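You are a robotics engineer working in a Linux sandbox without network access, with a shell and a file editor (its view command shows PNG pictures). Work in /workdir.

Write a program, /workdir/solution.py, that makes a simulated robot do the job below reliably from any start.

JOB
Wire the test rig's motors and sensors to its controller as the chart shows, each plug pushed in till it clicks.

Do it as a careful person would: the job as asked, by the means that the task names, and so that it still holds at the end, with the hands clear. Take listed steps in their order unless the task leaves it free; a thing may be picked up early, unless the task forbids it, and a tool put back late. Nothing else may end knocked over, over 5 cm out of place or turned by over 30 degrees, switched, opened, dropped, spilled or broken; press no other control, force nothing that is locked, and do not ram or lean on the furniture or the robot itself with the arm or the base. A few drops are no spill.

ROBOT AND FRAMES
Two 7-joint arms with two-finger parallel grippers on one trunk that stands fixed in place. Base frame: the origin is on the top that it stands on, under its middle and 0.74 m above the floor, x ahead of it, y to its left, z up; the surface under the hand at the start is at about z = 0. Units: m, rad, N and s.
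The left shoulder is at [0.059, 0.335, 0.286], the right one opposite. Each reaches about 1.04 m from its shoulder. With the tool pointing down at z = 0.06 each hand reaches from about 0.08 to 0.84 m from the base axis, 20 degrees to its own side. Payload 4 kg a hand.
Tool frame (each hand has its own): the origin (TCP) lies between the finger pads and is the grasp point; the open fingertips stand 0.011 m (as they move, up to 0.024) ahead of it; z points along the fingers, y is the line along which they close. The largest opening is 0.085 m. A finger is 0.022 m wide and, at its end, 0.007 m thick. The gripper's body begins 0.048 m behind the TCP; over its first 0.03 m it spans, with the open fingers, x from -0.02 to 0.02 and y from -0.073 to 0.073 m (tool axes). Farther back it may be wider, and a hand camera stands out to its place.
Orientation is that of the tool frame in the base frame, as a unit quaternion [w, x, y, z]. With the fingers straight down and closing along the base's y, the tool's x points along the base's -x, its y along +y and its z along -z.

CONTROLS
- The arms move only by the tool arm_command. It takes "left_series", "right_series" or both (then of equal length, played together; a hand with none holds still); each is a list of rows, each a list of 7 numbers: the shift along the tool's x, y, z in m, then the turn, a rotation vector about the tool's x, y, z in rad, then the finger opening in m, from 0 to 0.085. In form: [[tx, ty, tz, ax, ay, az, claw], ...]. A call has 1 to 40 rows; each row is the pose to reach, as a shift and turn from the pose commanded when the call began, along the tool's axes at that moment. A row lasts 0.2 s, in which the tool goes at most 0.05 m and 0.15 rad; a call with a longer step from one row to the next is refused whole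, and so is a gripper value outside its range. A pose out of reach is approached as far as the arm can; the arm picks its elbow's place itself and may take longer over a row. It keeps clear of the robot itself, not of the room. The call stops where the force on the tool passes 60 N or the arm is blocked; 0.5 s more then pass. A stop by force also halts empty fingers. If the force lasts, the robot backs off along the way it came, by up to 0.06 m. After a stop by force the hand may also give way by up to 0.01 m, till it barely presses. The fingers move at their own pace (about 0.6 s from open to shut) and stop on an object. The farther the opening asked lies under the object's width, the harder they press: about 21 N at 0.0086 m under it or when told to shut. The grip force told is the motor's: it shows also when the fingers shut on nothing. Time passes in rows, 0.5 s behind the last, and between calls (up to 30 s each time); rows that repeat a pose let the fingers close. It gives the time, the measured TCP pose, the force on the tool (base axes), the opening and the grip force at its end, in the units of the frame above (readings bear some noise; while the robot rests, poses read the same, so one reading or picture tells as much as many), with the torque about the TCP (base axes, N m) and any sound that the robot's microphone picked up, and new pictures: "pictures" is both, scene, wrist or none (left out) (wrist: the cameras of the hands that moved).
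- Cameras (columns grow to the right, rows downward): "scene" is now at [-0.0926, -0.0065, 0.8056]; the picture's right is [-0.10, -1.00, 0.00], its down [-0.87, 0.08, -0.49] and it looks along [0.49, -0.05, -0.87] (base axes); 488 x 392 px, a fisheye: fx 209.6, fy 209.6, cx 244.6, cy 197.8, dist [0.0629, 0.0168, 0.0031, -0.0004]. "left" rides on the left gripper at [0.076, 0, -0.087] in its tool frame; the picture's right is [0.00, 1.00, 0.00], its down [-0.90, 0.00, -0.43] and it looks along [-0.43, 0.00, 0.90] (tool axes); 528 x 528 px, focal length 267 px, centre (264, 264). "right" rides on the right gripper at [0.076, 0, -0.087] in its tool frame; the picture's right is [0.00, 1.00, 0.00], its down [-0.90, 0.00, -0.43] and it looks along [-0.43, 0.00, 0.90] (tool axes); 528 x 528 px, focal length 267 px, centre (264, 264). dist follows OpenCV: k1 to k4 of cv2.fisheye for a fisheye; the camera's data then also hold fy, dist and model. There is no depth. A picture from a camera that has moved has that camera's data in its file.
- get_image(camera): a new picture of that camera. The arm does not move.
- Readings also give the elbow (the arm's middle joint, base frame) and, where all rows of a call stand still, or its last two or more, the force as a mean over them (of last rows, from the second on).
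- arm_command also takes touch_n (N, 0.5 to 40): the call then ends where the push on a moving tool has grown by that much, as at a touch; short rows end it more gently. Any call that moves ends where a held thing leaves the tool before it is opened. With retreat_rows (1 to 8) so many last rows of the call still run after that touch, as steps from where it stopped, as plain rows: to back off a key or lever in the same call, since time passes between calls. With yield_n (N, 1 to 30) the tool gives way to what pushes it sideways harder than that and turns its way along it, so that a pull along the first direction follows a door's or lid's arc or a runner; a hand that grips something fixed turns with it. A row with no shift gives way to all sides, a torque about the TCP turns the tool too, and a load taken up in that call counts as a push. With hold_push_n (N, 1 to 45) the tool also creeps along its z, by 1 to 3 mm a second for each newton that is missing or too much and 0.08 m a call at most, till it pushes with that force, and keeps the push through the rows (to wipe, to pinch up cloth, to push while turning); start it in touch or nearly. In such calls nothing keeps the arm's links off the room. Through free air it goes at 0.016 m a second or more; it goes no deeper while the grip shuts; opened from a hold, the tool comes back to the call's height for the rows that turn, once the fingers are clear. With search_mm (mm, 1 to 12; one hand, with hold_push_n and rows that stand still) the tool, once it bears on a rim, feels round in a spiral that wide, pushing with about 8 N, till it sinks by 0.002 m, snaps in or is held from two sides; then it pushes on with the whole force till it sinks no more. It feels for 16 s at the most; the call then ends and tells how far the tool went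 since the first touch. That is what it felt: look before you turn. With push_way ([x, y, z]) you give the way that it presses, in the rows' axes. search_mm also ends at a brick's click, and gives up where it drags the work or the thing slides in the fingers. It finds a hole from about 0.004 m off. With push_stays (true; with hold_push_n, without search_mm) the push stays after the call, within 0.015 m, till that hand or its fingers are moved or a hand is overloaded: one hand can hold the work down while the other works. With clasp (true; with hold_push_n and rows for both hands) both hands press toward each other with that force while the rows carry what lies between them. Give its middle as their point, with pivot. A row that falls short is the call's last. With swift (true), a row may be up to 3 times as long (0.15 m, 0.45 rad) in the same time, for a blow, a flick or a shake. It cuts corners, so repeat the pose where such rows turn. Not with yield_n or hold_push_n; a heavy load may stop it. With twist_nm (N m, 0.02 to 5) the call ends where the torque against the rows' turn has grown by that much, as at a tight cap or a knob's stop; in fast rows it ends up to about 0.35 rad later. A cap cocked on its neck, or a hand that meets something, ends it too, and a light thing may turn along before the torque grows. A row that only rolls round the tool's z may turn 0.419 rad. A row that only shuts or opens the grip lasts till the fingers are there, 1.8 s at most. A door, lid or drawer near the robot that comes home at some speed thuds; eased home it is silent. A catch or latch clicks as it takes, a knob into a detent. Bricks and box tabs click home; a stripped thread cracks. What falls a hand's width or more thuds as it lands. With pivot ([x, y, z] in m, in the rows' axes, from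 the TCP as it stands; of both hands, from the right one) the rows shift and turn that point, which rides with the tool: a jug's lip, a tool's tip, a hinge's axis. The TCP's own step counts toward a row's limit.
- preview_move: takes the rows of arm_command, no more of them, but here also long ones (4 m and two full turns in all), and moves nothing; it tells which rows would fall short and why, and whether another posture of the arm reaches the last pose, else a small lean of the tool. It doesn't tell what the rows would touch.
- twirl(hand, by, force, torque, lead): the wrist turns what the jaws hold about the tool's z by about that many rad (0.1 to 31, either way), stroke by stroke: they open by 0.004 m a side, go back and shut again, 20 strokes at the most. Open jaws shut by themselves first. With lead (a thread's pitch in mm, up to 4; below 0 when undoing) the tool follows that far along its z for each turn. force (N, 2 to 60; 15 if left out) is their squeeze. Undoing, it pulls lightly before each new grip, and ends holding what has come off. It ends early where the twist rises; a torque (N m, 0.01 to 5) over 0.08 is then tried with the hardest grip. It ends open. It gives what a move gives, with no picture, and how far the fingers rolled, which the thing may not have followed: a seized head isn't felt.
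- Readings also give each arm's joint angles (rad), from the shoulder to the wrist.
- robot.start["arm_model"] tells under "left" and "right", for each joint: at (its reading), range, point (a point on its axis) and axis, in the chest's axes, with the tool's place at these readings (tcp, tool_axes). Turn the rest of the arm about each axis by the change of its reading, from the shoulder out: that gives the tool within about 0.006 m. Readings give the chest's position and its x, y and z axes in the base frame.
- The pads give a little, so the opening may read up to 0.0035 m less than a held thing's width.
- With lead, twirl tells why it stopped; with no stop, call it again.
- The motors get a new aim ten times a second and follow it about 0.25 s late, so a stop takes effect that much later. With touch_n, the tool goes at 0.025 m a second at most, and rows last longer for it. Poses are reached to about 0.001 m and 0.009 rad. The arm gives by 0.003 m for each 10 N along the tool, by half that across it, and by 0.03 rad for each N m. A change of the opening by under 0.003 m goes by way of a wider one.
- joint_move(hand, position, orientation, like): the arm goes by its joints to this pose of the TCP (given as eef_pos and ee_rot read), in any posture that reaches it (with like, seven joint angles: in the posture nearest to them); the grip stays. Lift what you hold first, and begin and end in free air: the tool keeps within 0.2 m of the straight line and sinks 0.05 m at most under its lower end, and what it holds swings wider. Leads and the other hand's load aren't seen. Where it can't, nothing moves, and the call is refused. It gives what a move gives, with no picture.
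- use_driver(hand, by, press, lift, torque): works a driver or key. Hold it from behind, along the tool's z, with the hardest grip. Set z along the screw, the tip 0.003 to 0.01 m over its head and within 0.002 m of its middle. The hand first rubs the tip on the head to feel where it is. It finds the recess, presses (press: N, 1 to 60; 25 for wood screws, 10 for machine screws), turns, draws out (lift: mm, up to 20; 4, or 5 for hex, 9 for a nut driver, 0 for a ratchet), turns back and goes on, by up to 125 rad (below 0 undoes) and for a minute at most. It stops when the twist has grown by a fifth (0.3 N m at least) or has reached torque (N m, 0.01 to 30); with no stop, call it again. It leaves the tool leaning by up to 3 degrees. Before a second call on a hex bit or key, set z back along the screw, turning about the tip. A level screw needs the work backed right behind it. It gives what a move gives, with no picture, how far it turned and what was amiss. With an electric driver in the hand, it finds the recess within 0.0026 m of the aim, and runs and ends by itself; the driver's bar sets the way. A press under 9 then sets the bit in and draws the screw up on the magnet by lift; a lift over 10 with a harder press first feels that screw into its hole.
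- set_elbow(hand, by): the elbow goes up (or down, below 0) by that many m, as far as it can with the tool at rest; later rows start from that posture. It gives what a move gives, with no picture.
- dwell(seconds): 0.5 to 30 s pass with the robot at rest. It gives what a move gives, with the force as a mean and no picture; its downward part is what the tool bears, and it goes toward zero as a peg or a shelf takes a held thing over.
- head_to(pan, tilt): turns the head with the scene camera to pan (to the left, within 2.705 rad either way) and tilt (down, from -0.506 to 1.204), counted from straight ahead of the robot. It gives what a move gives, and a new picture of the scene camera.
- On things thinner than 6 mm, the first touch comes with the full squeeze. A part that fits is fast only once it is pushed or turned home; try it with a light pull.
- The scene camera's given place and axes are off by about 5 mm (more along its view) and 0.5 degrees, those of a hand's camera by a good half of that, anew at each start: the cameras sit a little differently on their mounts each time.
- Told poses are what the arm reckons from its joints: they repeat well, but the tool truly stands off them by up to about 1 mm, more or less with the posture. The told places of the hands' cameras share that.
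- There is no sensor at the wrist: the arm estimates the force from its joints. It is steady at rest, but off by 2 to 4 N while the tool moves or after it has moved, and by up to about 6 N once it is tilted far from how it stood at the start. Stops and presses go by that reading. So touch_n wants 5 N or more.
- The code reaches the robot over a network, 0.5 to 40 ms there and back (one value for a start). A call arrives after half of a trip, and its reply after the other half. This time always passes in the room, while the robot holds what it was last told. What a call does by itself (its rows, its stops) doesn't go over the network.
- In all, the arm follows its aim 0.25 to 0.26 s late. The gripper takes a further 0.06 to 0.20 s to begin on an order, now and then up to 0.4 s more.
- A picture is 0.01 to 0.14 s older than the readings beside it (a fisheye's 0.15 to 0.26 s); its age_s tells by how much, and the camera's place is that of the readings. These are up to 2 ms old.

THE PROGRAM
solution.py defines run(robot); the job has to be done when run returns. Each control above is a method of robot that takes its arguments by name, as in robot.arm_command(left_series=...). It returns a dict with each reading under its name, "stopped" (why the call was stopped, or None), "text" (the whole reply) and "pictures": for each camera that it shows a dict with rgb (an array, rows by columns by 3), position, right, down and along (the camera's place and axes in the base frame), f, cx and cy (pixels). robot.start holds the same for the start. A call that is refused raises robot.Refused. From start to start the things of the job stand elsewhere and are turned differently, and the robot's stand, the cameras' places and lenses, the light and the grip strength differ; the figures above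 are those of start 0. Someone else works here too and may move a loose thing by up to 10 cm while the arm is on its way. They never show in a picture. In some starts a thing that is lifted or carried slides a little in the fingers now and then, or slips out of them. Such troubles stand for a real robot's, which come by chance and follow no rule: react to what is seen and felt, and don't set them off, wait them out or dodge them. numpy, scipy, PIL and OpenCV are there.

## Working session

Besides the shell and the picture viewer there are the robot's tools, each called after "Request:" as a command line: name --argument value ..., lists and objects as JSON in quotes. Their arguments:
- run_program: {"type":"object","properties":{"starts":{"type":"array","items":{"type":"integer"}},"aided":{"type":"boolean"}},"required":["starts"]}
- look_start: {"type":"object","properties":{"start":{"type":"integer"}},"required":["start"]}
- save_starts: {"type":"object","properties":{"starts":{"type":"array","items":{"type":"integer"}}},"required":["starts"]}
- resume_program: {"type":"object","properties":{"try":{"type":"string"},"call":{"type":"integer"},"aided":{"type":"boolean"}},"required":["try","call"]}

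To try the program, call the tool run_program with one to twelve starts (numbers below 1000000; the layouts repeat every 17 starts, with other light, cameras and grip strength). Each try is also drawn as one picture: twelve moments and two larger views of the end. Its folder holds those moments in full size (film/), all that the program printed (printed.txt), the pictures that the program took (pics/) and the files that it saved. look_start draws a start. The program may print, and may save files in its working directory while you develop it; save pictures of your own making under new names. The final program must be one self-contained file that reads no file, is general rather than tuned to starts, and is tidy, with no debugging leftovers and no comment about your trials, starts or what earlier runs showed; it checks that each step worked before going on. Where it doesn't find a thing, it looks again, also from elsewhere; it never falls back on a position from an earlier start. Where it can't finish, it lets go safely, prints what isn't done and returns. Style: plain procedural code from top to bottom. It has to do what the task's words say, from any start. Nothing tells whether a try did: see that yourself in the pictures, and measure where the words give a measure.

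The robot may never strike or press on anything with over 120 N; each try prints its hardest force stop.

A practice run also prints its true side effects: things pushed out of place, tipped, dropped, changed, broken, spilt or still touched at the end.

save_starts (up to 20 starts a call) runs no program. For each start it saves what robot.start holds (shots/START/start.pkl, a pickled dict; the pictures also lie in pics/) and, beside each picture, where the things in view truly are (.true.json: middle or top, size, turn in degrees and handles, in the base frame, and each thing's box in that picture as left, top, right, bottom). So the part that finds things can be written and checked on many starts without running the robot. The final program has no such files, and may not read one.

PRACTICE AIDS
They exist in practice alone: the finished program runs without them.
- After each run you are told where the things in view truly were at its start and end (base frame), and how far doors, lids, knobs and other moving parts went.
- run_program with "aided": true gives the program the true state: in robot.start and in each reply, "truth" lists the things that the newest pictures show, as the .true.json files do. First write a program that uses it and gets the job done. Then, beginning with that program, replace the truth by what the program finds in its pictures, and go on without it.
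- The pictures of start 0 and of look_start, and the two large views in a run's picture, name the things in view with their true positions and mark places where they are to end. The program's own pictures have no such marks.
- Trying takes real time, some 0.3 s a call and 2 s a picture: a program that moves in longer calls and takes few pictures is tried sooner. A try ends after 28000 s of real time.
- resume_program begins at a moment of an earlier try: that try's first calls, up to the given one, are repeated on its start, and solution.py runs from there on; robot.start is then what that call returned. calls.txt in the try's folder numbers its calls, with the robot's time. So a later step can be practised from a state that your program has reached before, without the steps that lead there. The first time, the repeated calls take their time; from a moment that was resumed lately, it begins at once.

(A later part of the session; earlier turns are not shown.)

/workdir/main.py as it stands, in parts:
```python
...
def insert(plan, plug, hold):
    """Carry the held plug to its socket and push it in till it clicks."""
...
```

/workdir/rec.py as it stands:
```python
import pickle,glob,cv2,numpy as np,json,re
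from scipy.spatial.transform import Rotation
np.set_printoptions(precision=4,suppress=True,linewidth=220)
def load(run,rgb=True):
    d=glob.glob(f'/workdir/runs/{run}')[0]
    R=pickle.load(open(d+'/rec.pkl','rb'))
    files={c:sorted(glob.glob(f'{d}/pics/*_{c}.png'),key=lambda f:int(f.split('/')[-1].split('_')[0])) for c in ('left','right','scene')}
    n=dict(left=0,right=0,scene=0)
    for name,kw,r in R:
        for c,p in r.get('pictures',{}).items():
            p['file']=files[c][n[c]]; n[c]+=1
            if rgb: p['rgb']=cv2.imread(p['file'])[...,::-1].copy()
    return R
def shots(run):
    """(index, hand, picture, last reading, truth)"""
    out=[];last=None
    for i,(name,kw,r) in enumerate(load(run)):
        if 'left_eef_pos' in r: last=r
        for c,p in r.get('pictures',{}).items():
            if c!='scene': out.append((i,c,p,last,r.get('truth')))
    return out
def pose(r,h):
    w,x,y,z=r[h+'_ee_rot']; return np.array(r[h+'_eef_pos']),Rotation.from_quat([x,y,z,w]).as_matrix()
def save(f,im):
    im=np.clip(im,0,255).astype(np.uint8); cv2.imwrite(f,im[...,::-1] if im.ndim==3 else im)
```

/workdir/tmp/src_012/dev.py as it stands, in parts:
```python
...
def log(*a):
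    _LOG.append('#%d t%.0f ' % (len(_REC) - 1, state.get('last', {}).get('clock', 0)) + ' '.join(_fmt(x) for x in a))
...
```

Request:
run_program --starts '[0,2,4,7,10,12,15,8,11,14]' --aided true

```text
start 0: the program ran to its end; ended at 505 s after 277 calls; force stops 0; side effects: none; picture: runs/015_start0/film.png
truly, at the start (base frame, m): black lead middle [0.16, -0.123, 0.003]; lead plug middle [0.088, 0.084, 0.007], turned 16.0 degrees; lead plug middle [0.186, -0.334, 0.007], turned 171.0 degrees; black lead middle [0.15, 0.028, 0.004]; lead plug middle [0.184, 0.243, 0.007], turned 2.0 degrees; lead plug middle [0.102, -0.185, 0.007], turned 178.0 degrees; black lead middle [0.217, 0.031, 0.003]; lead plug middle [0.22, 0.253, 0.007], turned -1.0 degrees; lead plug middle [0.216, -0.19, 0.007], turned -180.0 degrees; black lead middle [0.242, -0.035, 0.003]; lead plug middle [0.244, 0.187, 0.007], turned -1.0 degrees; black lead middle [0.286, -0.038, 0.003]; lead plug middle [0.281, 0.184, 0.007], turned 1.0 degrees; lead plug middle [0.291, -0.259, 0.007], turned -179.0 degrees; wiring chart middle [0.582, -0.005, 0.133], turned -88.0 degrees; test rig middle [0.401, -0.029, 0.043], turned -92.0 degrees
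truly, at the end (base frame, m): black lead middle [0.214, -0.1, 0.017]; lead plug middle [0.33, -0.06, 0.036], turned -91.0 degrees; lead plug middle [0.326, -0.162, 0.036], turned -91.0 degrees; black lead middle [0.231, -0.158, 0.021]; lead plug middle [0.331, -0.027, 0.036], turned -92.0 degrees; lead plug middle [0.323, -0.292, 0.036], turned -92.0 degrees; black lead middle [0.244, 0.1, 0.014]; lead plug middle [0.332, 0.006, 0.036], turned -92.0 degrees; black lead middle [0.246, -0.107, 0.017]; lead plug middle [0.329, -0.093, 0.036], turned -92.0 degrees; lead plug middle [0.325, -0.227, 0.036], turned -92.0 degrees; black lead middle [0.261, 0.062, 0.018]
[1, 1, 1, 1, 1, 1, 1, 1, 1, 1]

start 2: the program ran to its end; ended at 534 s after 300 calls; force stops 0; side effects: none; picture: runs/015_start2/film.png
truly, at the start (base frame, m): black lead middle [0.252, -0.086, 0.004]; lead plug middle [0.182, 0.122, 0.007], turned 15.0 degrees; lead plug middle [0.304, -0.298, 0.007], turned -165.0 degrees; black lead middle [0.215, 0.078, 0.003]; lead plug middle [0.208, 0.299, 0.007], turned 4.0 degrees; lead plug middle [0.201, -0.142, 0.007], turned 175.0 degrees; black lead middle [0.28, -0.03, 0.004]; lead plug middle [0.267, 0.187, 0.007], turned 14.0 degrees; lead plug middle [0.235, -0.244, 0.007], turned 161.0 degrees; black lead middle [0.304, 0.005, 0.003]; lead plug middle [0.309, 0.227, 0.007], turned -1.0 degrees; lead plug middle [0.298, -0.216, 0.007], turned 179.0 degrees; black lead middle [0.388, 0.148, 0.003]; lead plug middle [0.428, 0.366, 0.007], turned -11.0 degrees; lead plug middle [0.349, -0.07, 0.007], turned 170.0 degrees; test rig middle [0.448, 0.001, 0.045], turned -89.0 degrees
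truly, at the end (base frame, m): black lead middle [0.301, 0.165, 0.017]; lead plug middle [0.41, 0.273, 0.036], turned -93.0 degrees; lead plug middle [0.398, 0.042, 0.036], turned -94.0 degrees; black lead middle [0.292, -0.119, 0.022]; lead plug middle [0.396, 0.009, 0.036], turned -93.0 degrees; lead plug middle [0.382, -0.256, 0.036], turned -94.0 degrees; black lead middle [0.277, -0.066, 0.016]; lead plug middle [0.394, -0.024, 0.036], turned -92.0 degrees; lead plug middle [0.389, -0.126, 0.036], turned -93.0 degrees; black lead middle [0.294, -0.079, 0.016]; lead plug middle [0.393, -0.057, 0.036], turned -93.0 degrees; lead plug middle [0.385, -0.191, 0.036], turned -93.0 degrees; black lead middle [0.306, 0.093, 0.018]; lead plug middle [0.404, 0.193, 0.036], turned -91.0 degrees; lead plug middle [0.398, 0.074, 0.036], turned -92.0 degrees
[1, 1, 1, 1, 1, 1, 1, 1, 1, 1]

start 4: the program ran to its end; ended at 1005 s after 583 calls; force stops 0; side effects: none; picture: runs/015_start4/film.png
truly, at the start (base frame, m): black lead middle [0.136, 0.151, 0.003]; lead plug middle [0.145, -0.07, 0.007], turned -178.0 degrees; black lead middle [0.191, 0.169, 0.003]; lead plug middle [0.192, -0.052, 0.007], turned -180.0 degrees; black lead middle [0.231, 0.056, 0.003]; lead plug middle [0.21, 0.277, 0.007], turned 6.0 degrees; lead plug middle [0.256, -0.164, 0.007], turned -171.0 degrees; black lead middle [0.248, 0.147, 0.003]; lead plug middle [0.237, 0.369, 0.007], turned 2.0 degrees; lead plug middle [0.269, -0.073, 0.007], turned -170.0 degrees; black lead middle [0.304, 0.088, 0.003]; lead plug middle [0.304, 0.31, 0.007], turned 0.0 degrees; lead plug middle [0.303, -0.133, 0.007], turned 180.0 degrees; wiring chart middle [0.582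, 0.056, 0.133], turned -92.0 degrees; test rig middle [0.393, 0.102, 0.043], turned -90.0 degrees; cleaning caddy middle [0.33, 0.585, 0.023], turned -90.0 degrees
truly, at the end (base frame, m): black lead middle [0.218, 0.251, 0.018]; lead plug middle [0.323, 0.134, 0.036], turned -90.0 degrees; black lead middle [0.227, -0.021, 0.017]; lead plug middle [0.323, 0.101, 0.036], turned -89.0 degrees; black lead middle [0.222, 0.029, 0.019]; lead plug middle [0.322, 0.069, 0.036], turned -91.0 degrees; black lead middle [0.233, 0.013, 0.018]; lead plug middle [0.323, 0.035, 0.036], turned -91.0 degrees; black lead middle [0.226, 0.188, 0.016]; lead plug middle [0.321, 0.286, 0.036], turned -89.0 degrees; lead plug middle [0.321, 0.167, 0.036], turned -90.0 degrees
[1, 1, 1, 1, 1, 1, 1, 1, 1, 1]

start 7: the program ran to its end; ended at 731 s after 425 calls; force stops 0; side effects: none; picture: runs/015_start7/film.png
truly, at the start (base frame, m): black lead middle [0.122, -0.147, 0.003]; lead plug middle [0.079, 0.068, 0.007], turned 6.0 degrees; black lead middle [0.162, -0.004, 0.004]; lead plug middle [0.216, 0.21, 0.007], turned -14.0 degrees; black lead middle [0.219, -0.183, 0.004]; lead plug middle [0.235, 0.037, 0.007], turned -2.0 degrees; lead plug middle [0.214, -0.403, 0.007], turned 178.0 degrees; black lead middle [0.219, -0.097, 0.003]; lead plug middle [0.21, 0.123, 0.007], turned 2.0 degrees; lead plug middle [0.24, -0.317, 0.007], turned -177.0 degrees; black lead middle [0.291, -0.147, 0.003]; lead plug middle [0.294, 0.074, 0.007], turned -1.0 degrees; lead plug middle [0.289, -0.369, 0.007], turned 179.0 degrees; test rig middle [0.391, -0.095, 0.043], turned -90.0 degrees; wiring chart middle [0.582, -0.175, 0.133], turned -90.0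 degrees
truly, at the end (base frame, m): black lead middle [0.225, -0.227, 0.021]; lead plug middle [0.323, -0.096, 0.035], turned -89.0 degrees; lead plug middle [0.324, -0.361, 0.036], turned -90.0 degrees; black lead middle [0.22, 0.051, 0.018]; black lead middle [0.221, -0.006, 0.014]; black lead middle [0.209, -0.175, 0.016]; lead plug middle [0.323, -0.13, 0.036], turned -88.0 degrees; lead plug middle [0.324, -0.231, 0.036], turned -89.0 degrees; black lead middle [0.248, -0.17, 0.018]; lead plug middle [0.323, -0.162, 0.036], turned -90.0 degrees; lead plug middle [0.323, -0.295, 0.036], turned -93.0 degrees
[1, 1, 1, 1, 1, 1, 1, 1, 1, 1]

start 10: the program ran to its end; ended at 649 s after 354 calls; force stops 0; side effects: none; picture: runs/015_start10/film.png
truly, at the start (base frame, m): black lead middle [0.127, -0.02, 0.003]; lead plug middle [0.137, 0.201, 0.007], turned -3.0 degrees; lead plug middle [0.117, -0.242, 0.007], turned 177.0 degrees; black lead middle [0.231, 0.022, 0.003]; lead plug middle [0.266, 0.24, 0.007], turned -8.0 degrees; lead plug middle [0.194, -0.194, 0.007], turned 177.0 degrees; black lead middle [0.297, -0.183, 0.004]; lead plug middle [0.329, 0.035, 0.007], turned -7.0 degrees; lead plug middle [0.277, -0.402, 0.007], turned -178.0 degrees; black lead middle [0.229, -0.096, 0.003]; lead plug middle [0.268, 0.122, 0.007], turned -10.0 degrees; lead plug middle [0.186, -0.313, 0.007], turned 167.0 degrees; black lead middle [0.296, -0.077, 0.003]; lead plug middle [0.296, 0.143, 0.007], turned -8.0 degrees; lead plug middle [0.298, -0.298, 0.007], turned 173.0 degrees; wiring chart middle [0.59, -0.074, 0.133], turned -91.0 degrees
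truly, at the end (base frame, m): black lead middle [0.245, -0.228, 0.023]; lead plug middle [0.34, -0.096, 0.036], turned -88.0 degrees; lead plug middle [0.345, -0.361, 0.036], turned -89.0 degrees; black lead middle [0.234, 0.05, 0.018]; lead plug middle [0.339, -0.063, 0.036], turned -89.0 degrees; black lead middle [0.262, -0.172, 0.021]; lead plug middle [0.341, -0.161, 0.036], turned -92.0 degrees; lead plug middle [0.345, -0.295, 0.036], turned -91.0 degrees; black lead middle [0.227, -0.173, 0.018]; lead plug middle [0.341, -0.129, 0.036], turned -89.0 degrees; lead plug middle [0.342, -0.231, 0.036], turned -89.0 degrees; black lead middle [0.237, -0.005, 0.016]
[1, 1, 1, 1, 1, 1, 1, 1, 1, 1]

start 12: the program ran to its end; ended at 571 s after 332 calls; force stops 0; side effects: none; picture: runs/015_start12/film.png
truly, at the start (base frame, m): black lead middle [0.169, 0.128, 0.003]; lead plug middle [0.2, 0.347, 0.007], turned -8.0 degrees; lead plug middle [0.137, -0.092, 0.007], turned 172.0 degrees; black lead middle [0.236, 0.218, 0.003]; lead plug middle [0.228, 0.439, 0.007], turned 2.0 degrees; lead plug middle [0.246, -0.004, 0.007], turned -177.0 degrees; black lead middle [0.246, 0.033, 0.003]; lead plug middle [0.273, 0.253, 0.007], turned -7.0 degrees; lead plug middle [0.219, -0.187, 0.007], turned 173.0 degrees; black lead middle [0.284, 0.054, 0.003]; lead plug middle [0.312, 0.274, 0.007], turned -7.0 degrees; lead plug middle [0.256, -0.166, 0.007], turned 173.0 degrees; black lead middle [0.377, -0.02, 0.003]; lead plug middle [0.34, 0.198, 0.007], turned 10.0 degrees; lead plug middle [0.414, -0.239, 0.007], turned -170.0 degrees; cleaning caddy middle [0.38, 0.585, 0.023], turned -90.0 degrees
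truly, at the end (base frame, m): black lead middle [0.268, 0.277, 0.018]; lead plug middle [0.376, 0.162, 0.036], turned -87.0 degrees; black lead middle [0.287, -0.009, 0.021]; lead plug middle [0.378, 0.129, 0.036], turned -87.0 degrees; black lead middle [0.27, 0.052, 0.014]; lead plug middle [0.379, 0.096, 0.036], turned -87.0 degrees; black lead middle [0.283, 0.203, 0.016]; lead plug middle [0.369, 0.313, 0.036], turned -86.0 degrees; lead plug middle [0.375, 0.195, 0.036], turned -88.0 degrees; black lead middle [0.307, 0.045, 0.017]; lead plug middle [0.381, 0.063, 0.036], turned -88.0 degrees
[1, 1, 1, 1, 1, 1, 1, 1, 1, 1]

start 15: the program ran to its end; ended at 654 s after 377 calls; force stops 0; side effects: none; picture: runs/015_start15/film.png
truly, at the start (base frame, m): black lead middle [0.203, -0.055, 0.003]; lead plug middle [0.211, 0.166, 0.007], turned 0.0 degrees; lead plug middle [0.189, -0.276, 0.007], turned 176.0 degrees; black lead middle [0.227, 0.077, 0.003]; lead plug middle [0.229, 0.299, 0.007], turned -1.0 degrees; lead plug middle [0.223, -0.144, 0.007], turned 179.0 degrees; black lead middle [0.279, -0.011, 0.003]; lead plug middle [0.252, 0.209, 0.007], turned 7.0 degrees; lead plug middle [0.305, -0.231, 0.007], turned -173.0 degrees; black lead middle [0.326, 0.14, 0.003]; lead plug middle [0.349, 0.36, 0.007], turned -6.0 degrees; lead plug middle [0.302, -0.08, 0.007], turned 174.0 degrees; black lead middle [0.341, 0.052, 0.003]; lead plug middle [0.328, 0.273, 0.007], turned 7.0 degrees; lead plug middle [0.35, -0.169, 0.007], turned -177.0 degrees; test rig middle [0.456, 0.08, 0.043], turned -92.0 degrees
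truly, at the end (base frame, m): black lead middle [0.29, -0.033, 0.025]; lead plug middle [0.386, 0.082, 0.036], turned -92.0 degrees; black lead middle [0.287, 0.227, 0.017]; lead plug middle [0.387, 0.115, 0.036], turned -92.0 degrees; black lead middle [0.272, 0.028, 0.02]; lead plug middle [0.384, 0.049, 0.036], turned -92.0 degrees; lead plug middle [0.38, -0.052, 0.036], turned -96.0 degrees; black lead middle [0.279, -0.018, 0.016]; lead plug middle [0.384, 0.016, 0.036], turned -92.0 degrees; black lead middle [0.308, 0.149, 0.021]; lead plug middle [0.391, 0.266, 0.036], turned -88.0 degrees; lead plug middle [0.388, 0.147, 0.036], turned -91.0 degrees
[1, 1, 1, 1, 1, 1, 1, 1, 1, 1]

start 8: the program ran to its end; ended at 544 s after 297 calls; force stops 0; side effects: none; picture: runs/015_start8/film.png
truly, at the start (base frame, m): black lead middle [0.204, -0.099, 0.003]; lead plug middle [0.196, 0.122, 0.007], turned 2.0 degrees; lead plug middle [0.211, -0.321, 0.007], turned -178.0 degrees; black lead middle [0.234, 0.007, 0.003]; lead plug middle [0.24, 0.228, 0.007], turned -2.0 degrees; lead plug middle [0.228, -0.215, 0.007], turned 178.0 degrees; black lead middle [0.26, -0.111, 0.003]; lead plug middle [0.269, 0.11, 0.007], turned -2.0 degrees; lead plug middle [0.251, -0.333, 0.007], turned 178.0 degrees; black lead middle [0.308, -0.101, 0.003]; lead plug middle [0.304, 0.121, 0.007], turned 1.0 degrees; lead plug middle [0.312, -0.322, 0.007], turned -179.0 degrees; black lead middle [0.335, -0.026, 0.003]; lead plug middle [0.323, 0.195, 0.007], turned 3.0 degrees; lead plug middle [0.347, -0.247, 0.007], turned -177.0 degrees; test rig middle [0.436, -0.05, 0.043], turned -90.0 degrees
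truly, at the end (base frame, m): black lead middle [0.267, -0.178, 0.02]; lead plug middle [0.366, -0.05, 0.036], turned -90.0 degrees; lead plug middle [0.362, -0.314, 0.036], turned -92.0 degrees; black lead middle [0.265, 0.094, 0.016]; lead plug middle [0.368, 0.215, 0.036], turned -90.0 degrees; lead plug middle [0.366, -0.016, 0.036], turned -91.0 degrees; black lead middle [0.272, -0.089, 0.019]; lead plug middle [0.366, -0.083, 0.036], turned -89.0 degrees; lead plug middle [0.365, -0.185, 0.036], turned -91.0 degrees; black lead middle [0.266, -0.145, 0.016]; lead plug middle [0.365, -0.116, 0.036], turned -91.0 degrees; lead plug middle [0.363, -0.25, 0.036], turned -91.0 degrees; black lead middle [0.277, 0.028, 0.017]
[1, 1, 1, 1, 1, 1, 1, 1, 1, 1]

start 11: the program ran to its end; ended at 526 s after 304 calls; force stops 0; side effects: none; picture: runs/015_start11/film.png
truly, at the start (base frame, m): black lead middle [0.185, -0.141, 0.003]; lead plug middle [0.196, 0.08, 0.007], turned -3.0 degrees; black lead middle [0.245, 0.024, 0.003]; lead plug middle [0.261, 0.245, 0.007], turned -4.0 degrees; lead plug middle [0.228, -0.197, 0.007], turned 176.0 degrees; black lead middle [0.286, -0.113, 0.003]; lead plug middle [0.276, 0.108, 0.007], turned 3.0 degrees; lead plug middle [0.296, -0.335, 0.007], turned -175.0 degrees; black lead middle [0.303, -0.041, 0.003]; lead plug middle [0.302, 0.18, 0.007], turned 0.0 degrees; lead plug middle [0.304, -0.263, 0.007], turned -179.0 degrees; black lead middle [0.354, -0.034, 0.003]; lead plug middle [0.36, 0.187, 0.007], turned -2.0 degrees; lead plug middle [0.347, -0.256, 0.007], turned 178.0 degrees; wiring chart middle [0.638, -0.058, 0.133], turned -90.0 degrees; test rig middle [0.454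, -0.064, 0.043], turned -88.0 degrees
truly, at the end (base frame, m): black lead middle [0.29, -0.2, 0.022]; lead plug middle [0.383, -0.066, 0.036], turned -88.0 degrees; lead plug middle [0.392, -0.331, 0.036], turned -88.0 degrees; black lead middle [0.276, 0.077, 0.018]; black lead middle [0.272, -0.152, 0.017]; lead plug middle [0.384, -0.099, 0.036], turned -88.0 degrees; lead plug middle [0.388, -0.202, 0.036], turned -88.0 degrees; black lead middle [0.279, 0.024, 0.015]; black lead middle [0.304, -0.15, 0.019]; lead plug middle [0.385, -0.132, 0.036], turned -88.0 degrees; lead plug middle [0.389, -0.265, 0.036], turned -91.0 degrees
[1, 1, 1, 1, 1, 1, 1, 1, 1, 1]

start 14: the program ran to its end; ended at 529 s after 299 calls; force stops 0; side effects: none; picture: runs/015_start14/film.png
truly, at the start (base frame, m): black lead middle [0.155, -0.022, 0.003]; lead plug middle [0.129, 0.198, 0.007], turned 7.0 degrees; lead plug middle [0.18, -0.242, 0.007], turned -173.0 degrees; black lead middle [0.243, 0.04, 0.003]; lead plug middle [0.248, 0.261, 0.007], turned -1.0 degrees; lead plug middle [0.239, -0.181, 0.007], turned 179.0 degrees; black lead middle [0.318, -0.141, 0.004]; lead plug middle [0.372, 0.073, 0.007], turned -21.0 degrees; lead plug middle [0.291, -0.36, 0.007], turned 175.0 degrees; black lead middle [0.315, -0.168, 0.003]; lead plug middle [0.31, 0.044, 0.007], turned -18.0 degrees; lead plug middle [0.346, -0.383, 0.007], turned -179.0 degrees; black lead middle [0.347, -0.033, 0.003]; lead plug middle [0.364, 0.187, 0.007], turned -12.0 degrees; lead plug middle [0.325, -0.252, 0.007], turned 169.0 degrees; test rig middle [0.464, 0.003, 0.043], turned -90.0 degrees
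truly, at the end (base frame, m): black lead middle [0.297, -0.127, 0.018]; lead plug middle [0.393, 0.003, 0.036], turned -89.0 degrees; lead plug middle [0.395, -0.262, 0.036], turned -90.0 degrees; black lead middle [0.289, 0.15, 0.019]; lead plug middle [0.391, 0.268, 0.036], turned -89.0 degrees; lead plug middle [0.393, 0.036, 0.036], turned -91.0 degrees; black lead middle [0.292, 0.101, 0.014]; lead plug middle [0.391, 0.188, 0.036], turned -89.0 degrees; lead plug middle [0.393, 0.069, 0.036], turned -90.0 degrees; black lead middle [0.307, -0.049, 0.015]; lead plug middle [0.394, -0.03, 0.036], turned -89.0 degrees; lead plug middle [0.394, -0.132, 0.036], turned -90.0 degrees; black lead middle [0.334, -0.068, 0.02]; lead plug middle [0.394, -0.063, 0.036], turned -91.0 degrees; lead plug middle [0.395, -0.197, 0.036], turned -90.0 degrees
[1, 1, 1, 1, 1, 1, 1, 1, 1, 1]
```

```bash
cd /workdir; for s in 4 7 10 12 15; do echo "== $s"; python tmp/lg.py 015_start$s | cut -c1-260; done
```

```text
== 4
REFUSED joint_move it found no way there; nothing moved
#30 insert left [.269 -.073] -1.37 p .08 r . s -.196 c .495 T | p-.205T | ok
#58 shift right [.224 .191 .002] 1.44 by:cable p . r . s -.062 c 2.20 F [.265 .246] 1.32 | tot [2.83 12.7] .87 . | cl .446 | gap 0.0030 tips 0.0007
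#75 shift right [.211 .101 .002] 1.24 by:cable p . r . s -.062 c 2.06 F [.259 .077] 1.48 | tot [1.41 22.5] .95 . | cl 1.00
#80 shift right [.245 .163 .002] 1.14 by:cable p . r . s -.062 c 2.92 F [.23 .242] 1.41 | tot [1.43 20.2] 1.16 . | gap 0.0030 tips 0.0012
#94 shift right [.219 .165 .002] 1.20 by:cable p . r . s -.062 c 2.50 F [.253 .18] 1.13 | tot [1.24 22.3] 1.22 . | gap 0.0034 tips 0.0004
#109 shift right [.175 .072 .002] .92 by:cable p . r . s -.062 c 1.68 F [.234 .049] 1.46 | tot [1.04 22.6] .98 -. | cl .78 | gap 0.0030 tips 0.0004
#124 insert left [.236 .034] .76 p .08 r . s -.062 c . T | tot [9.5 13.1] 1.89 . | p-.365T | ok
#147 shift right [.3 .235 .002] 1.50 by:cable p . r . s .189 c .82 T [.246 .307] 1.84 | gap 0.0030 tips 0.0002
#163 insert right [.25 .306] 1.89 p .08 r . s .189 c .07 T | fit -.2 -.08 3.5 | p2.99F | s1.29 | ok
#191 insert left [.287 -.076] -1.16 p .08 r .22 s .07 c .123 T | tot [19.6 20.7] 1.36 . | gap 0.0160 tips 0.0053 | gap 0.0156 | rim 10.0 | s4.2 | p.61F | s-.089 | ok
#215 insert left [.266 -.21] -.98 p .08 r . s -.131 c 2.01 T | p-.442T | ok
#240 insert right [.248 .19] .94 p .08 r . s -.029 c . T | tot [24.7 24.7] 1.01 -. | rim 13.1 | s5.1 | p1.09T | ok
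#267 insert left [.133 -.119] -1.60 p .08 r . s -.262 c 3.1 T | p-.462T | ok
#289 insert right [.161 .196] 1.53 p .08 r . s .004 c . T | tot [25.0 25.0] .71 . | p-.226T | ok
#311 shift right [.129 .219 .002] 1.58 by:cable p . r . s .269 c 4.6 T [.176 .326] 2.36 | gap 0.0030 tips 0.0000
#328 insert right [.164 .31] 2.69 p .3 r . s .269 c 1.49 T | fit -.8 .18 3.6 | unfit hold
#344 insert right [.205 .333] 2.43 p .3 r . s .269 c 1.15 T | fit -1.80 .24 3.7 | unfit hold
#361 insert right [.246 .368] 2.22 p .3 r -.22 s .269 c 1.29 T | cl 1.00
#367 shift right [.246 .368] 2.22 by:boot p .08 r . s .269 c 1.83 T [.201 .353] 2.22 | gap 0.0065 tips 0.0045
#381 insert right [.209 .351] 2.48 p .3 r . s .269 c 1.25 T | fit -1.80 .28 3.8 | unfit hold
#396 insert right [.25 .384] 2.05 p .3 r -.1 s .269 c 1.52 T | fit -.6 .26 4.0 | unfit hold
#411 insert right [.229 .345] 2.26 p .3 r -.1 s .269 c 1.21 T | fit -1.60 .32 3.8 | unfit hold
#427 insert right [.261 .391] 1.72 p .3 r . s .269 c 1.66 T | fit -2.00 .22 3.7 | unfit hold
#442 insert right [.226 .363] 2.14 p .3 r . s .269 c 1.30 T | fit -.6 .28 4.0 | unfit hold
#459 insert right [.249 .409] 1.87 p .3 r . s .269 c 2.11 T | fit -.8 .16 3.8 | unfit hold
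#475 insert right [.214 .398] 1.95 p .3 r . s .269 c 2.42 T | fit -.6 .1 3.4 | unfit hold
#494 insert right [.218 .349] 2.13 p .3 r . s .269 c 1.78 T | fit -.8 .22 3.9 | unfit hold
#510 insert right [.239 .398] 1.83 p .3 r . s .269 c 2.50 T | fit -.4 .14 3.7 | unfit hold
#526 insert right [.216 .416] 1.68 p .3 r . s .269 c 2.75 T | rim 11.3 | s.13 | ok
#553 insert left [.135 .014] -1.65 p .08 r . s .037 c . T | tot [] .68 . | p-1.39T | ok
== 7
REFUSED joint_move it found no way there; nothing moved | REFUSED joint_move it found no way there; nothing moved
#31 shift left [.291 -.369] -1.60 p .18 r .33 s -.198 c .405 T [.246 -.369] -2.33 | no reach shift left [.291 -.369] yaw:-1.60 sure:.95} . .33 left hand w..(row 1: the arm would meet the other arm; short by | gap 0.0164 tips 0.0074 | *out of reach*(row 3: the 
#51 shift right [.294 .07] 1.56 p . r -.33 s .187 c .61 T [.249 .13] 1.77 | no reach insert left [.29 -.369] yaw:-1.54 sure:.91} . .33 left hand w..(row 1: the arm would meet the other arm; short by | gap 0.0164 tips 0.0059
#67 insert left [.284 -.31] -1.53 p .08 r .22 s -.198 c -.025 T | gap 0.0161 tips 0.0055 | gap 0.0161 | s4.9 | p4.5F | s-2.56 | p-2.46F | s-4.2 | ok
#96 insert right [.252 .076] 1.44 p .08 r . s -.065 c .2 T | tot [15.9 17.6] .72 . | cl .2 | p-.13T | ok
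#119 insert right [.234 .036] 1.48 p .08 r . s .187 c 1.88 T | cl .161 | p-.201T | ok
#143 shift left [.205 -.284] -1.45 by:boot p .08 r . s .068 c .7 T [.205 -.224] -1.44 | tot [11.6 23.1] .7 . | gap 0.0077 tips 0.0044
#160 insert left [.206 -.225] -1.24 p .08 r . s .068 c . T | 8/7 | tot [12.6 28.7] .65 . | p.478T | ok
#184 insert left [.24 -.317] -1.54 p .08 r . s -.133 c 1.77 T | 7/6 | p-.268T | ok
#209 insert right [.209 .137] 1.59 p .08 r . s -.032 c .241 T | 6/5 | tot [25.0 25.0] .78 . | cl .4 | p.203T | ok
#230 insert right [.216 .211] 1.33 p .08 r . s .267 c 3.1 T | p-.242T | ok
#252 insert left [.108 -.173] -1.80 p .08 r . s .035 c .4 T | tot [25.2 25.2] .54 . | cl .4 | p.045T | ok
#277 shift left [.17 -.363] -1.42 p .08 r -.42 s -.264 c 4.5 T [.23 -.363] -1.06 | no reach shift left [.17 -.363] yaw:-1.42 sure:.96} . -.42 left hand w..(row 1: joint 4 at its end (1 is at the shoulder); | gap 0.0000 tips 0.0078
#289 shift left [.117 -.142 .002] -1.32 by:cable p . r . s -.264 c 5.1 T [.164 -.28] -1.89 | gap 0.0028 tips 0.0007
#306 shift left [.148 -.276] -1.95 p .3 r . s -.264 c 3.2 T [.224 -.321] -1.59 | no reach insert left [.148 -.276] yaw:-1.95 sure:.98} .3 . left hand w..(row 5: the arm would meet the robot's body; short | no reach insert left [.148 -.276] yaw:-1.95 sure:.98} 
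#320 insert left [.225 -.322] -1.60 p .3 r . s -.264 c 2.76 T | fit .2 .24 3.2 | unfit hold
#338 insert left [.227 -.364] -1.56 p .3 r . s -.264 c 2.91 T | fit .6 .08 3.7 | unfit hold
#354 insert left [.243 -.32] -1.36 p .3 r . s -.264 c 3.0 T | fit .2 .18 3.6 | unfit hold
#373 insert left [.244 -.407] -1.34 p .3 r . s -.264 c 2.87 T | p.54T | ok
#397 insert right [.132 -.012] 1.69 p .08 r . s .002 c . T | tot [] .63 . | p.78T | ok
== 10
#28 insert left [.277 -.396] -1.53 p .18 r . s -.2 c -.478 T | p2.78F | s-1.42 | ok
#54 shift right [.28 -.083 .002] .94 by:cable p . r . s -.066 c 3.1 T [.27 -.018] .79 | tot [23.7 24.6] .96 . | cl 1.00
#60 shift right [.283 -.084 .002] .96 by:cable p . r . s -.066 c 3.8 T [.288 -.005] .79 | tot [23.5 26.9] 1.14 . | cl 1.00
#66 shift right [.284 -.084 .002] .91 by:cable p . r . s -.066 c 6.3 T [.273 -.02] .79 | tot [26.9 28.6] 1.08 . | cl 1.34
#72 shift right [.284 -.084 .002] .93 by:cable p . r . s -.066 c 5.5 T [.273 -.02] .79 | tot [27.1 28.6] 1.05 . | cl 1.23
#78 shift right [.283 -.083 .002] .96 by:cable p . r . s -.066 c 6.4 T [.273 -.02] .79 | tot [26.9 28.8] .87 . | cl 1.34 | gap 0.0033 tips 0.0029
#92 insert left [.275 -.02] .65 p .08 r . s -.066 c .062 T | tot [20.3 28.9] .8 -. | cl .357 | s3.9 | p3.0F | s-.056 | ok
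#118 shift left [.284 -.236 .002] -1.30 by:cable p . r . s -.135 c 1.84 T [.255 -.381] -1.60 | gap 0.0030 tips 0.0005
#134 insert right [.281 .053] 1.56 p .08 r . s .185 c 1.11 T | p-1.70T | ok
#160 insert left [.241 -.276] -1.39 p .08 r . s .067 c . T | tot [12.7 25.2] .56 . | p-.455T | ok
#184 insert left [.185 -.309] -1.59 p .08 r -.22 s -.135 c 2.05 T | gap 0.0159 tips 0.0048 | gap 0.0159 | p2.76F | s1.86 | p1.46F | s-.55 | ok
#210 insert right [.27 .133] 1.31 p .08 r -.1 s -.033 c .056 T | tot [23.8 24.5] 1.25 . | gap 0.0155 tips 0.0042 | gap 0.0155 | p-.53T | ok
#236 insert right [.268 .238] 1.37 p .08 r . s .266 c 2.75 T | p-.411T | ok
#261 insert left [.142 -.178] -1.74 p .08 r . s .033 c .4 T | tot [25.0 25.0] .74 -. | cl .4 | p-1.23T | ok
#286 shift left [.117 -.237] -1.65 p .08 r -.1 s -.264 c 4.1 T [.087 -.207] -1.85 | no reach insert left [.117 -.237] yaw:-1.65 sure:.96} .3 . left hand w..(row 5: the arm would meet the robot's body; short | no reach insert left [.117 -.237] yaw:-1.65 sure:.9
#300 insert left [.089 -.201] -1.89 p .3 r . s -.264 c 3.8 T | p2.34F | s-.57 | ok
#324 insert right [.142 -.016] 1.71 p .08 r . s .001 c . T | tot [] .53 . | p.029T | ok
== 12
REFUSED joint_move it found no way there; nothing moved
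#30 insert left [.414 -.237] -1.40 p .08 r . s -.201 c -.81 T | p.203T | ok
#55 insert right [.357 .242] 1.04 p . r -.22 s -.068 c .136 T | tot [8.6 9.0] .76 -. | p-.452T | ok
#81 insert right [.311 .272] 1.46 p .08 r . s .184 c 1.52 T | p.071T | ok
#108 insert left [.277 -.061] -1.48 p .08 r . s .064 c . T | 8/7 | tot [24.0 24.2] .65 . | p-.5T | ok
#130 insert left [.22 -.186] -1.68 p .08 r . s -.136 c 2.34 T | p.45T | ok
#152 insert right [.282 .276] 1.63 p .08 r . s -.035 c . T | tot [20.3 24.5] 1.16 . | cl 1.00
#158 shift right [.282 .275] 1.51 by:boot p .08 r . s -.035 c .64 T [.297 .23] 1.22 | tot [24.1 28.5] 1.21 . | gap 0.0081 tips 0.0044
#172 insert right [.296 .228] 1.10 p .08 r . s -.035 c . T | tot [27.3 28.4] 1.28 . | p.221T | ok
#197 shift left [.259 .001] -1.37 by:boot p .08 r . s -.267 c 3.5 T [.274 -.089] -1.40 | gap 0.0084 tips 0.0037
#211 insert left [.275 -.085] -1.39 p .08 r . s -.267 c 2.69 T | fit 1.00 .08 3.7 | p-.201T | ok
#238 insert right [.229 .218] 1.56 p .08 r . s -.002 c .25 T | tot [21.6 25.0] .73 . | cl .312 | p-.1T | ok
#263 shift right [.199 .346] 1.45 p .08 r .1 s .264 c 4.3 T [.319 .256] .51 | gap 0.0155 tips 0.0051
#278 insert left [.318 .257] .57 p .08 r . s .264 c 3.2 T | mouth [4.2 .496] | p-.046T | ok
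#304 insert left [.161 .049] -1.74 p .08 r . s .031 c . T | tot [] .68 . | p-1.10T | ok
== 15
REFUSED joint_move it found no way there; nothing moved
#29 insert right [.326 .274] 1.75 p .08 r . s .18 c .31 T | 11/10 | 11/10 | cl .232 | p.63F | s.134 | ok
#57 insert left [.341 -.097] -1.31 p .08 r .22 s .061 c .123 T | 10/9 | tot [10.8 24.6] 1.05 . | gap 0.0161 tips 0.0055 | gap 0.0156 | p.019T | ok
#78 insert left [.302 -.076] -1.68 p .08 r . s -.206 c .324 T | 10/8 | cl .259 | p-.8T | ok
#101 insert right [.322 .253] 1.27 p .08 r . s -.071 c .134 T | 8/7 | tot [17.2 19.4] .71 . | cl 1.11
#107 shift right [.32 .255] 1.27 by:boot p .08 r . s -.071 c .66 T [.305 .209] 1.30 | 9/7 | tot [22.1 22.5] .61 . | gap 0.0000 tips 0.0076
#119 shift right [.306 .211 .002] 1.31 by:cable p . r . s -.071 c 1.04 T [.303 .196] 1.35 | 9/7 | tot [23.2 23.6] .68 . | gap 0.0024 tips 0.0000
#135 insert right [.305 .198] 1.22 p .08 r . s -.071 c . T | 9/7 | tot [12.6 29.0] .7 . | p.011T | ok
#157 insert left [.306 -.225] -1.43 p .08 r . s -.141 c 1.99 T | 7/6 | p-.315T | ok
#184 insert right [.243 .23] 1.84 p .08 r . s -.038 c .205 T | 6/5 | tot [22.2 24.5] 1.20 . | cl 1.23
#190 shift right [.242 .231] 1.77 by:boot p .08 r . s -.038 c .64 T [.257 .186] 1.49 | 6/5 | tot [26.5 28.5] 1.24 . | gap 0.0076 tips 0.0038
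#204 insert right [.259 .191] 1.18 p .08 r . s -.038 c . T | tot [16.7 28.6] 1.08 . | rim 10.5 | s.28 | ok
#232 insert left [.19 -.273] -1.63 p .08 r . s -.271 c 3.2 T | p-.472T | ok
#254 insert right [.211 .168] 1.50 p .08 r . s -.005 c .152 T | tot [25.0 25.0] .67 -. | cl 1.23
#260 shift right [.209 .169] 1.51 by:boot p .08 r . s -.005 c .94 T [.254 .169] 1.30 | tot [29.1 29.1] .54 . | cl .4 | gap 0.0000 tips 0.0086
#273 insert right [.213 .167] 1.57 p .08 r . s -.005 c .93 T | tot [29.2 29.2] .57 . | cl 1.12
#279 insert right [.213 .169] 1.56 p .08 r . s -.005 c 1.73 T | tot [29.2 29.2] .56 . | cl 1.12
#285 shift right [.213 .169] 1.57 by:boot p .08 r . s -.005 c 1.81 T [.258 .169] 1.29 | 4/3 | tot [29.1 29.1] .63 . | cl 1.40 | gap 0.0079 tips 0.0038
#299 insert right [.258 .168] 1.30 p .08 r . s -.005 c . T | tot [29.2 29.2] .52 . | p.279T | ok
#322 insert right [.227 .299] 1.54 p .42 r . s .26 c 3.3 T | p1.70F | s-2.00 | ok
#348 insert left [.211 -.021] -1.86 p .08 r . s .027 c .366 T | tot [] .9 . | cl .4 | fit 4.6 . 3.3 | p.084T | ok
```

```bash
cd /workdir && for s in 0 2 8 11 14; do echo "== $s"; python tmp/lg.py 015_start$s | cut -c1-230 | grep -v '| p[-.0-9]*T | ok$'; done; python - <<'E'
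import pickle
R=pickle.load(open('/workdir/runs/015_start2/rec.pkl','rb'))
t=[r for n,k,r in R if r.get('truth')][-1]['truth']
print(t[:4])
E
```

```text
== 0
REFUSED joint_move it found no way there; nothing moved | REFUSED joint_move it found no way there; nothing moved
#167 insert left [.189 -.331] -1.77 p .08 r -.22 s -.135 c 2.72 T | gap 0.0161 tips 0.0049 | gap 0.0161 | rim 11.5 | s5.2 | p3.7F | s.91 | ok
== 2
REFUSED joint_move it found no way there; nothing moved | lift rig .034 .064 | rig gap .056
#55 insert right [.428 .363] 1.40 p .18 r -.22 s .186 c .112 T | gap 0.0163 tips 0.0066 | gap 0.0155 | rim 10.8 | s5.5 | p4.0F | s1.07 | ok
#81 insert left [.366 -.12] -1.09 p .3 r .22 s .067 c .352 T | tot [24.7 24.7] .95 . | gap 0.0159 tips 0.0065 | gap 0.0159 | mouth [-4.8 .019] | s5.1 | p1.45F | s-.99 | ok
== 8
#45 insert right [.324 .192] 1.63 p .08 r -.1 s .188 c -.052 T | gap 0.0156 tips 0.0043 | gap 0.0156 | rim 11.2 | s-.54 | ok
#68 shift left [.345 -.224] -1.27 p .3 r .42 s .069 c 1.36 T [.285 -.224] -1.62 | tot [23.7 23.7] 1.63 . | gap 0.0161 tips 0.0100
#103 insert left [.311 -.321] -1.54 p .08 r .1 s -.197 c .222 T | gap 0.0156 tips 0.0047 | gap 0.0156 | s5.4 | p4.0F | s.11 | ok
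#240 insert left [.209 -.32] -1.53 p .08 r . s -.262 c 3.1 T | rim 8.8 | s2.83 | p1.83F | s.227 | ok
== 11
REFUSED joint_move it found no way there; nothing moved | REFUSED joint_move it found no way there; nothing moved
#30 insert left [.35 -.248] -1.62 p .08 r .22 s -.198 c -.65 T | gap 0.0161 tips 0.0054 | rim 11.9 | s5.9 | p4.8F | s1.08 | ok
#57 shift right [.344 .101] 1.31 p . r -.33 s -.063 c 1.00 T [.329 .056] .89 | tot [8.1 23.2] 1.66 . | gap 0.0165 tips 0.0058
#237 shift left [.177 -.355] -1.60 p .08 r -.33 s -.263 c 4.1 T [.222 -.37] -1.39 | gap 0.0161 tips 0.0075
== 14
REFUSED joint_move it found no way there; nothing moved
#55 shift right [.367 .18] 1.46 p .18 r -.33 s -.065 c .78 T [.307 .18] 1.76 | tot [24.4 24.4] 1.15 . | gap 0.0164 tips 0.0072
#190 insert right [.247 .257] 1.45 p .08 r . s .267 c 3.4 T | mouth [-0. -4.] | rim 12.2 | s4.0 | p3.3F | s-.38 | ok
[{'name': 'black lead', 'centre': [0.301, 0.165, 0.017], 'corners': [[0.276, 0.095, 0.014], [0.376, 0.043, 0.036], [0.389, 0.275, 0.036], [0.276, 0.239, 0.007]], 'top_z': 0.036}, {'name': 'lead plug', 'centre': [0.41, 0.273, 0.036], 'size': [0.015, 0.013, 0.047], 'yaw': -93.0, 'tilt': 90, 'foot_top_z': [0.029, 0.043]}, {'name': 'lead plug', 'centre': [0.398, 0.042, 0.036], 'size': [0.015, 0.013, 0.047], 'yaw': -94.0, 'tilt': 90, 'foot_top_z': [0.029, 0.043]}, {'name': 'black lead', 'centre': [0.292, -0.119, 0.022], 'corners': [[0.291, -0.232, 0.022], [0.36, -0.255, 0.036], [0.375, 0.01, 0.036], [0.293, -0.018, 0.023]], 'top_z': 0.037}]
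```

```bash
cd /workdir && cat > tmp/t15.py <<'E'
import sys,glob; sys.path.insert(0,'/workdir')
from rec import *
# for each grip: pitch, roll, hold fit vs truth tilt
for d in sorted(glob.glob('/workdir/runs/01[1-5]_start*')):
    R=pickle.load(open(d+'/rec.pkl','rb')); L=open(d+'/log.txt').read().split('\n'); cur=None
    for l in L:
        m=re.match(r'#(\d+) t\d+ PLAN (\w+) (\w+) .* p (\S+) r (\S+) socket',l)
        if m: cur=m.groups(); n=0
        m=re.match(r'#(\d+) t\d+ hold fit (\S+) (\S+) (\S+)',l)
        if m and cur and n==0:
            n=1; i=int(m.group(1)); h=cur[2]
            if float(cur[3])<0.15: continue
            p,ax=pose(R[i-1][2],h); p0,ax0=pose(R[i-2][2],h); tip=p+0.0245*ax[:,2]
            T=[t for t in R[i][2].get('truth',[]) if t['name']=='lead plug']
            t=min(T,key=lambda t:np.linalg.norm(np.array(t['centre'])-tip)) if T else None
            print(d[-11:],i,h[0],'p',cur[3][:4],'r',cur[4][:5],'fit',m.group(2)[:4],m.group(3)[:5],'| true',t and (t.get('tilt'),t['centre'][2],t['foot_top_z']),'tip z %.4f>%.4f'%((p0+0.0245*ax0[:,2])[2],tip[2]),'F',R[i-1][2][h+'_ft_force'],'grip',R[i-1][2][h+'_grip_force'])
E
python tmp/t15.py
```

```text
/011_start1 62 l p 0.30 r 0.330 fit -0.4 0.060 | true (89, 0.007, [0.0, 0.014]) tip z 0.0083>0.0084 F [-0.1, 0.6, 1.7] grip 43.2
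011_start11 267 l p 0.30 r -0.33 fit -0.2 0.020 | true (90, 0.007, [0.0, 0.013]) tip z 0.0085>0.0087 F [-0.2, 0.1, 2.5] grip 21.2
011_start11 298 l p 0.30 r 0.000 fit 1.00 0.020 | true (90, 0.007, [0.0, 0.013]) tip z 0.0067>0.0074 F [0.0, 0.7, 0.2] grip 20.7
/011_start2 63 r p 0.30 r -0.10 fit 1.00 0.000 | true (90, 0.007, [0.0, 0.013]) tip z 0.0069>0.0072 F [0.7, -3.7, 1.2] grip 26.0
/011_start4 62 r p 0.18 r 0.000 fit -1.2 0.020 | true (90, 0.007, [0.0, 0.013]) tip z 0.0054>0.0059 F [-0.2, 0.6, -0.1] grip 27.6
/011_start7 37 l p 0.18 r 0.330 fit 0.60 0.020 | true (90, 0.007, [0.0, 0.013]) tip z 0.0066>0.0068 F [-1.3, 0.1, 1.1] grip 44.1
/011_start7 171 l p 0.30 r 0.000 fit 1.80 0.020 | true (90, 0.007, [0.0, 0.013]) tip z 0.0064>0.0072 F [-0.1, -1.0, 0.0] grip 43.6
/011_start7 187 l p 0.30 r 0.000 fit 1.00 0.000 | true (90, 0.007, [0.0, 0.013]) tip z 0.0071>0.0070 F [-2.7, -1.8, 0.2] grip 43.7
/011_start7 235 l p 0.30 r 0.000 fit 0.80 0.020 | true (90, 0.007, [0.0, 0.013]) tip z 0.0066>0.0067 F [-0.7, -0.2, 0.9] grip 44.3
012_start10 34 l p 0.18 r 0.000 fit 0.00 0.000 | true (90, 0.007, [0.0, 0.013]) tip z 0.0063>0.0064 F [-1.3, -0.2, -0.1] grip 43.5
012_start10 316 l p 0.18 r 0.000 fit -0.6 0.000 | true (90, 0.007, [0.0, 0.013]) tip z 0.0062>0.0062 F [0.4, 0.2, 0.2] grip 44.0
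012_start13 455 r p 0.18 r 0.100 fit 0.80 0.020 | true (90, 0.007, [0.0, 0.013]) tip z 0.0103>0.0087 F [-1.4, -0.1, 3.3] grip 21.6
012_start14 146 l p 0.30 r 0.000 fit 1.20 0.020 | true (90, 0.007, [0.0, 0.013]) tip z 0.0067>0.0076 F [-1.5, 1.4, 2.5] grip 27.2
012_start15 346 r p 0.42 r 0.000 fit -0.4 0.000 | true (90, 0.007, [0.0, 0.013]) tip z 0.0083>0.0087 F [0.0, 0.4, 1.1] grip 36.8
012_start16 59 r p 0.18 r -0.22 fit 0.00 0.020 | true (90, 0.007, [0.0, 0.013]) tip z 0.0058>0.0058 F [0.4, 0.2, 1.0] grip 31.8
/012_start4 74 r p 0.18 r 0.000 fit -0.2 0.020 | true (90, 0.007, [0.0, 0.013]) tip z 0.0054>0.0056 F [0.6, 2.4, -0.2] grip 28.0
/012_start4 202 r p 0.18 r 0.220 fit 0.00 0.020 | true (90, 0.007, [0.0, 0.013]) tip z 0.0058>0.0062 F [1.1, 2.7, 1.6] grip 27.3
/012_start6 62 r p 0.42 r 0.000 fit -0.2 0.000 | true (90, 0.007, [0.0, 0.013]) tip z 0.0073>0.0079 F [-0.3, 0.1, -0.8] grip 43.9
/012_start8 75 l p 0.30 r 0.420 fit 0.60 0.060 | true (90, 0.007, [0.0, 0.014]) tip z 0.0099>0.0100 F [1.7, 0.4, 0.4] grip 27.8
/012_start8 173 l p 0.42 r 0.000 fit 0.20 0.000 | true (91, 0.007, [0.0, 0.013]) tip z 0.0089>0.0092 F [0.4, 0.5, 0.9] grip 27.9
015_start10 34 l p 0.18 r 0.000 fit -0.2 0.000 | true (90, 0.007, [0.0, 0.013]) tip z 0.0055>0.0056 F [0.2, -0.9, 0.0] grip 43.4
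015_start10 306 l p 0.30 r 0.000 fit 0.40 0.000 | true (90, 0.007, [0.0, 0.013]) tip z 0.0073>0.0076 F [1.8, 0.3, 0.1] grip 43.8
015_start11 258 l p 0.18 r 0.000 fit -0.2 0.000 | true (90, 0.007, [0.0, 0.013]) tip z 0.0053>0.0058 F [-0.4, 0.0, 1.5] grip 20.8
015_start14 105 r p 0.18 r -0.22 fit 0.80 0.000 | true (90, 0.007, [0.0, 0.014]) tip z 0.0059>0.0064 F [0.3, -1.3, 1.3] grip 27.0
015_start14 152 l p 0.18 r 0.000 fit 0.80 0.020 | true (90, 0.007, [0.0, 0.013]) tip z 0.0057>0.0058 F [1.0, 1.2, -0.8] grip 26.9
015_start15 328 r p 0.42 r 0.000 fit 0.00 0.000 | true (90, 0.007, [0.0, 0.013]) tip z 0.0085>0.0085 F [-1.1, -1.0, 1.4] grip 37.1
/015_start2 63 r p 0.18 r -0.22 fit 0.80 0.000 | true (90, 0.007, [0.0, 0.013]) tip z 0.0065>0.0066 F [-0.5, -3.6, 3.7] grip 25.9
/015_start2 89 l p 0.30 r 0.220 fit -0.8 0.040 | true (90, 0.007, [0.0, 0.013]) tip z 0.0061>0.0065 F [1.4, 0.5, -0.2] grip 25.4
/015_start4 334 r p 0.30 r 0.000 fit -0.8 0.180 | true (80, 0.008, [-0.002, 0.019]) tip z 0.0073>0.0077 F [-0.8, 1.1, 1.8] grip 27.7
/015_start4 352 r p 0.30 r 0.000 fit -1.8 0.240 | true (75, 0.01, [-0.003, 0.022]) tip z 0.0072>0.0073 F [1.7, 1.1, 0.6] grip 27.8
/015_start4 387 r p 0.30 r 0.000 fit -1.8 0.280 | true (74, 0.01, [-0.003, 0.023]) tip z 0.0068>0.0072 F [-1.3, 1.4, 1.4] grip 27.6
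/015_start4 402 r p 0.30 r -0.10 fit -0.6 0.260 | true (75, 0.01, [-0.003, 0.023]) tip z 0.0069>0.0068 F [-0.2, 2.1, 0.6] grip 27.7
/015_start4 418 r p 0.30 r -0.10 fit -1.6 0.320 | true (71, 0.011, [-0.003, 0.025]) tip z 0.0068>0.0070 F [0.6, -0.6, 1.1] grip 28.0
/015_start4 433 r p 0.30 r 0.000 fit -2.0 0.220 | true (77, 0.009, [-0.003, 0.02]) tip z 0.0067>0.0068 F [0.4, 0.2, -0.5] grip 28.1
/015_start4 450 r p 0.30 r 0.000 fit -0.6 0.280 | true (74, 0.01, [-0.003, 0.022]) tip z 0.0071>0.0082 F [1.4, 0.3, 0.2] grip 27.5
/015_start4 465 r p 0.30 r 0.000 fit -0.8 0.160 | true (81, 0.008, [-0.002, 0.018]) tip z 0.0064>0.0065 F [-0.5, 0.8, 0.7] grip 27.4
/015_start4 484 r p 0.30 r 0.000 fit -0.6 0.100 | true (85, 0.008, [-0.001, 0.016]) tip z 0.0062>0.0071 F [2.0, 0.7, 0.9] grip 28.1
/015_start4 500 r p 0.30 r 0.000 fit -0.8 0.220 | true (77, 0.009, [-0.003, 0.021]) tip z 0.0070>0.0073 F [0.5, 1.0, 0.6] grip 27.9
/015_start4 516 r p 0.30 r 0.000 fit -0.4 0.140 | true (82, 0.008, [-0.002, 0.018]) tip z 0.0061>0.0065 F [-0.1, 1.4, -0.1] grip 28.0
/015_start4 534 r p 0.30 r 0.000 fit -0.4 0.000 | true (90, 0.007, [0.0, 0.013]) tip z 0.0070>0.0074 F [-0.3, 0.9, 0.8] grip 27.4
/015_start7 328 l p 0.30 r 0.000 fit 0.20 0.240 | true (79, 0.008, [-0.002, 0.019]) tip z 0.0065>0.0064 F [-0.5, -2.2, 0.7] grip 43.9
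/015_start7 344 l p 0.30 r 0.000 fit 0.60 0.080 | true (87, 0.007, [-0.001, 0.015]) tip z 0.0071>0.0069 F [0.5, -1.7, 0.0] grip 43.5
/015_start7 363 l p 0.30 r 0.000 fit 0.20 0.180 | true (81, 0.008, [-0.002, 0.019]) tip z 0.0069>0.0070 F [-2.0, -2.8, -0.3] grip 44.1
/015_start7 379 l p 0.30 r 0.000 fit 1.80 0.020 | true (90, 0.007, [0.0, 0.013]) tip z 0.0066>0.0071 F [-2.3, -2.0, -0.4] grip 43.9
```

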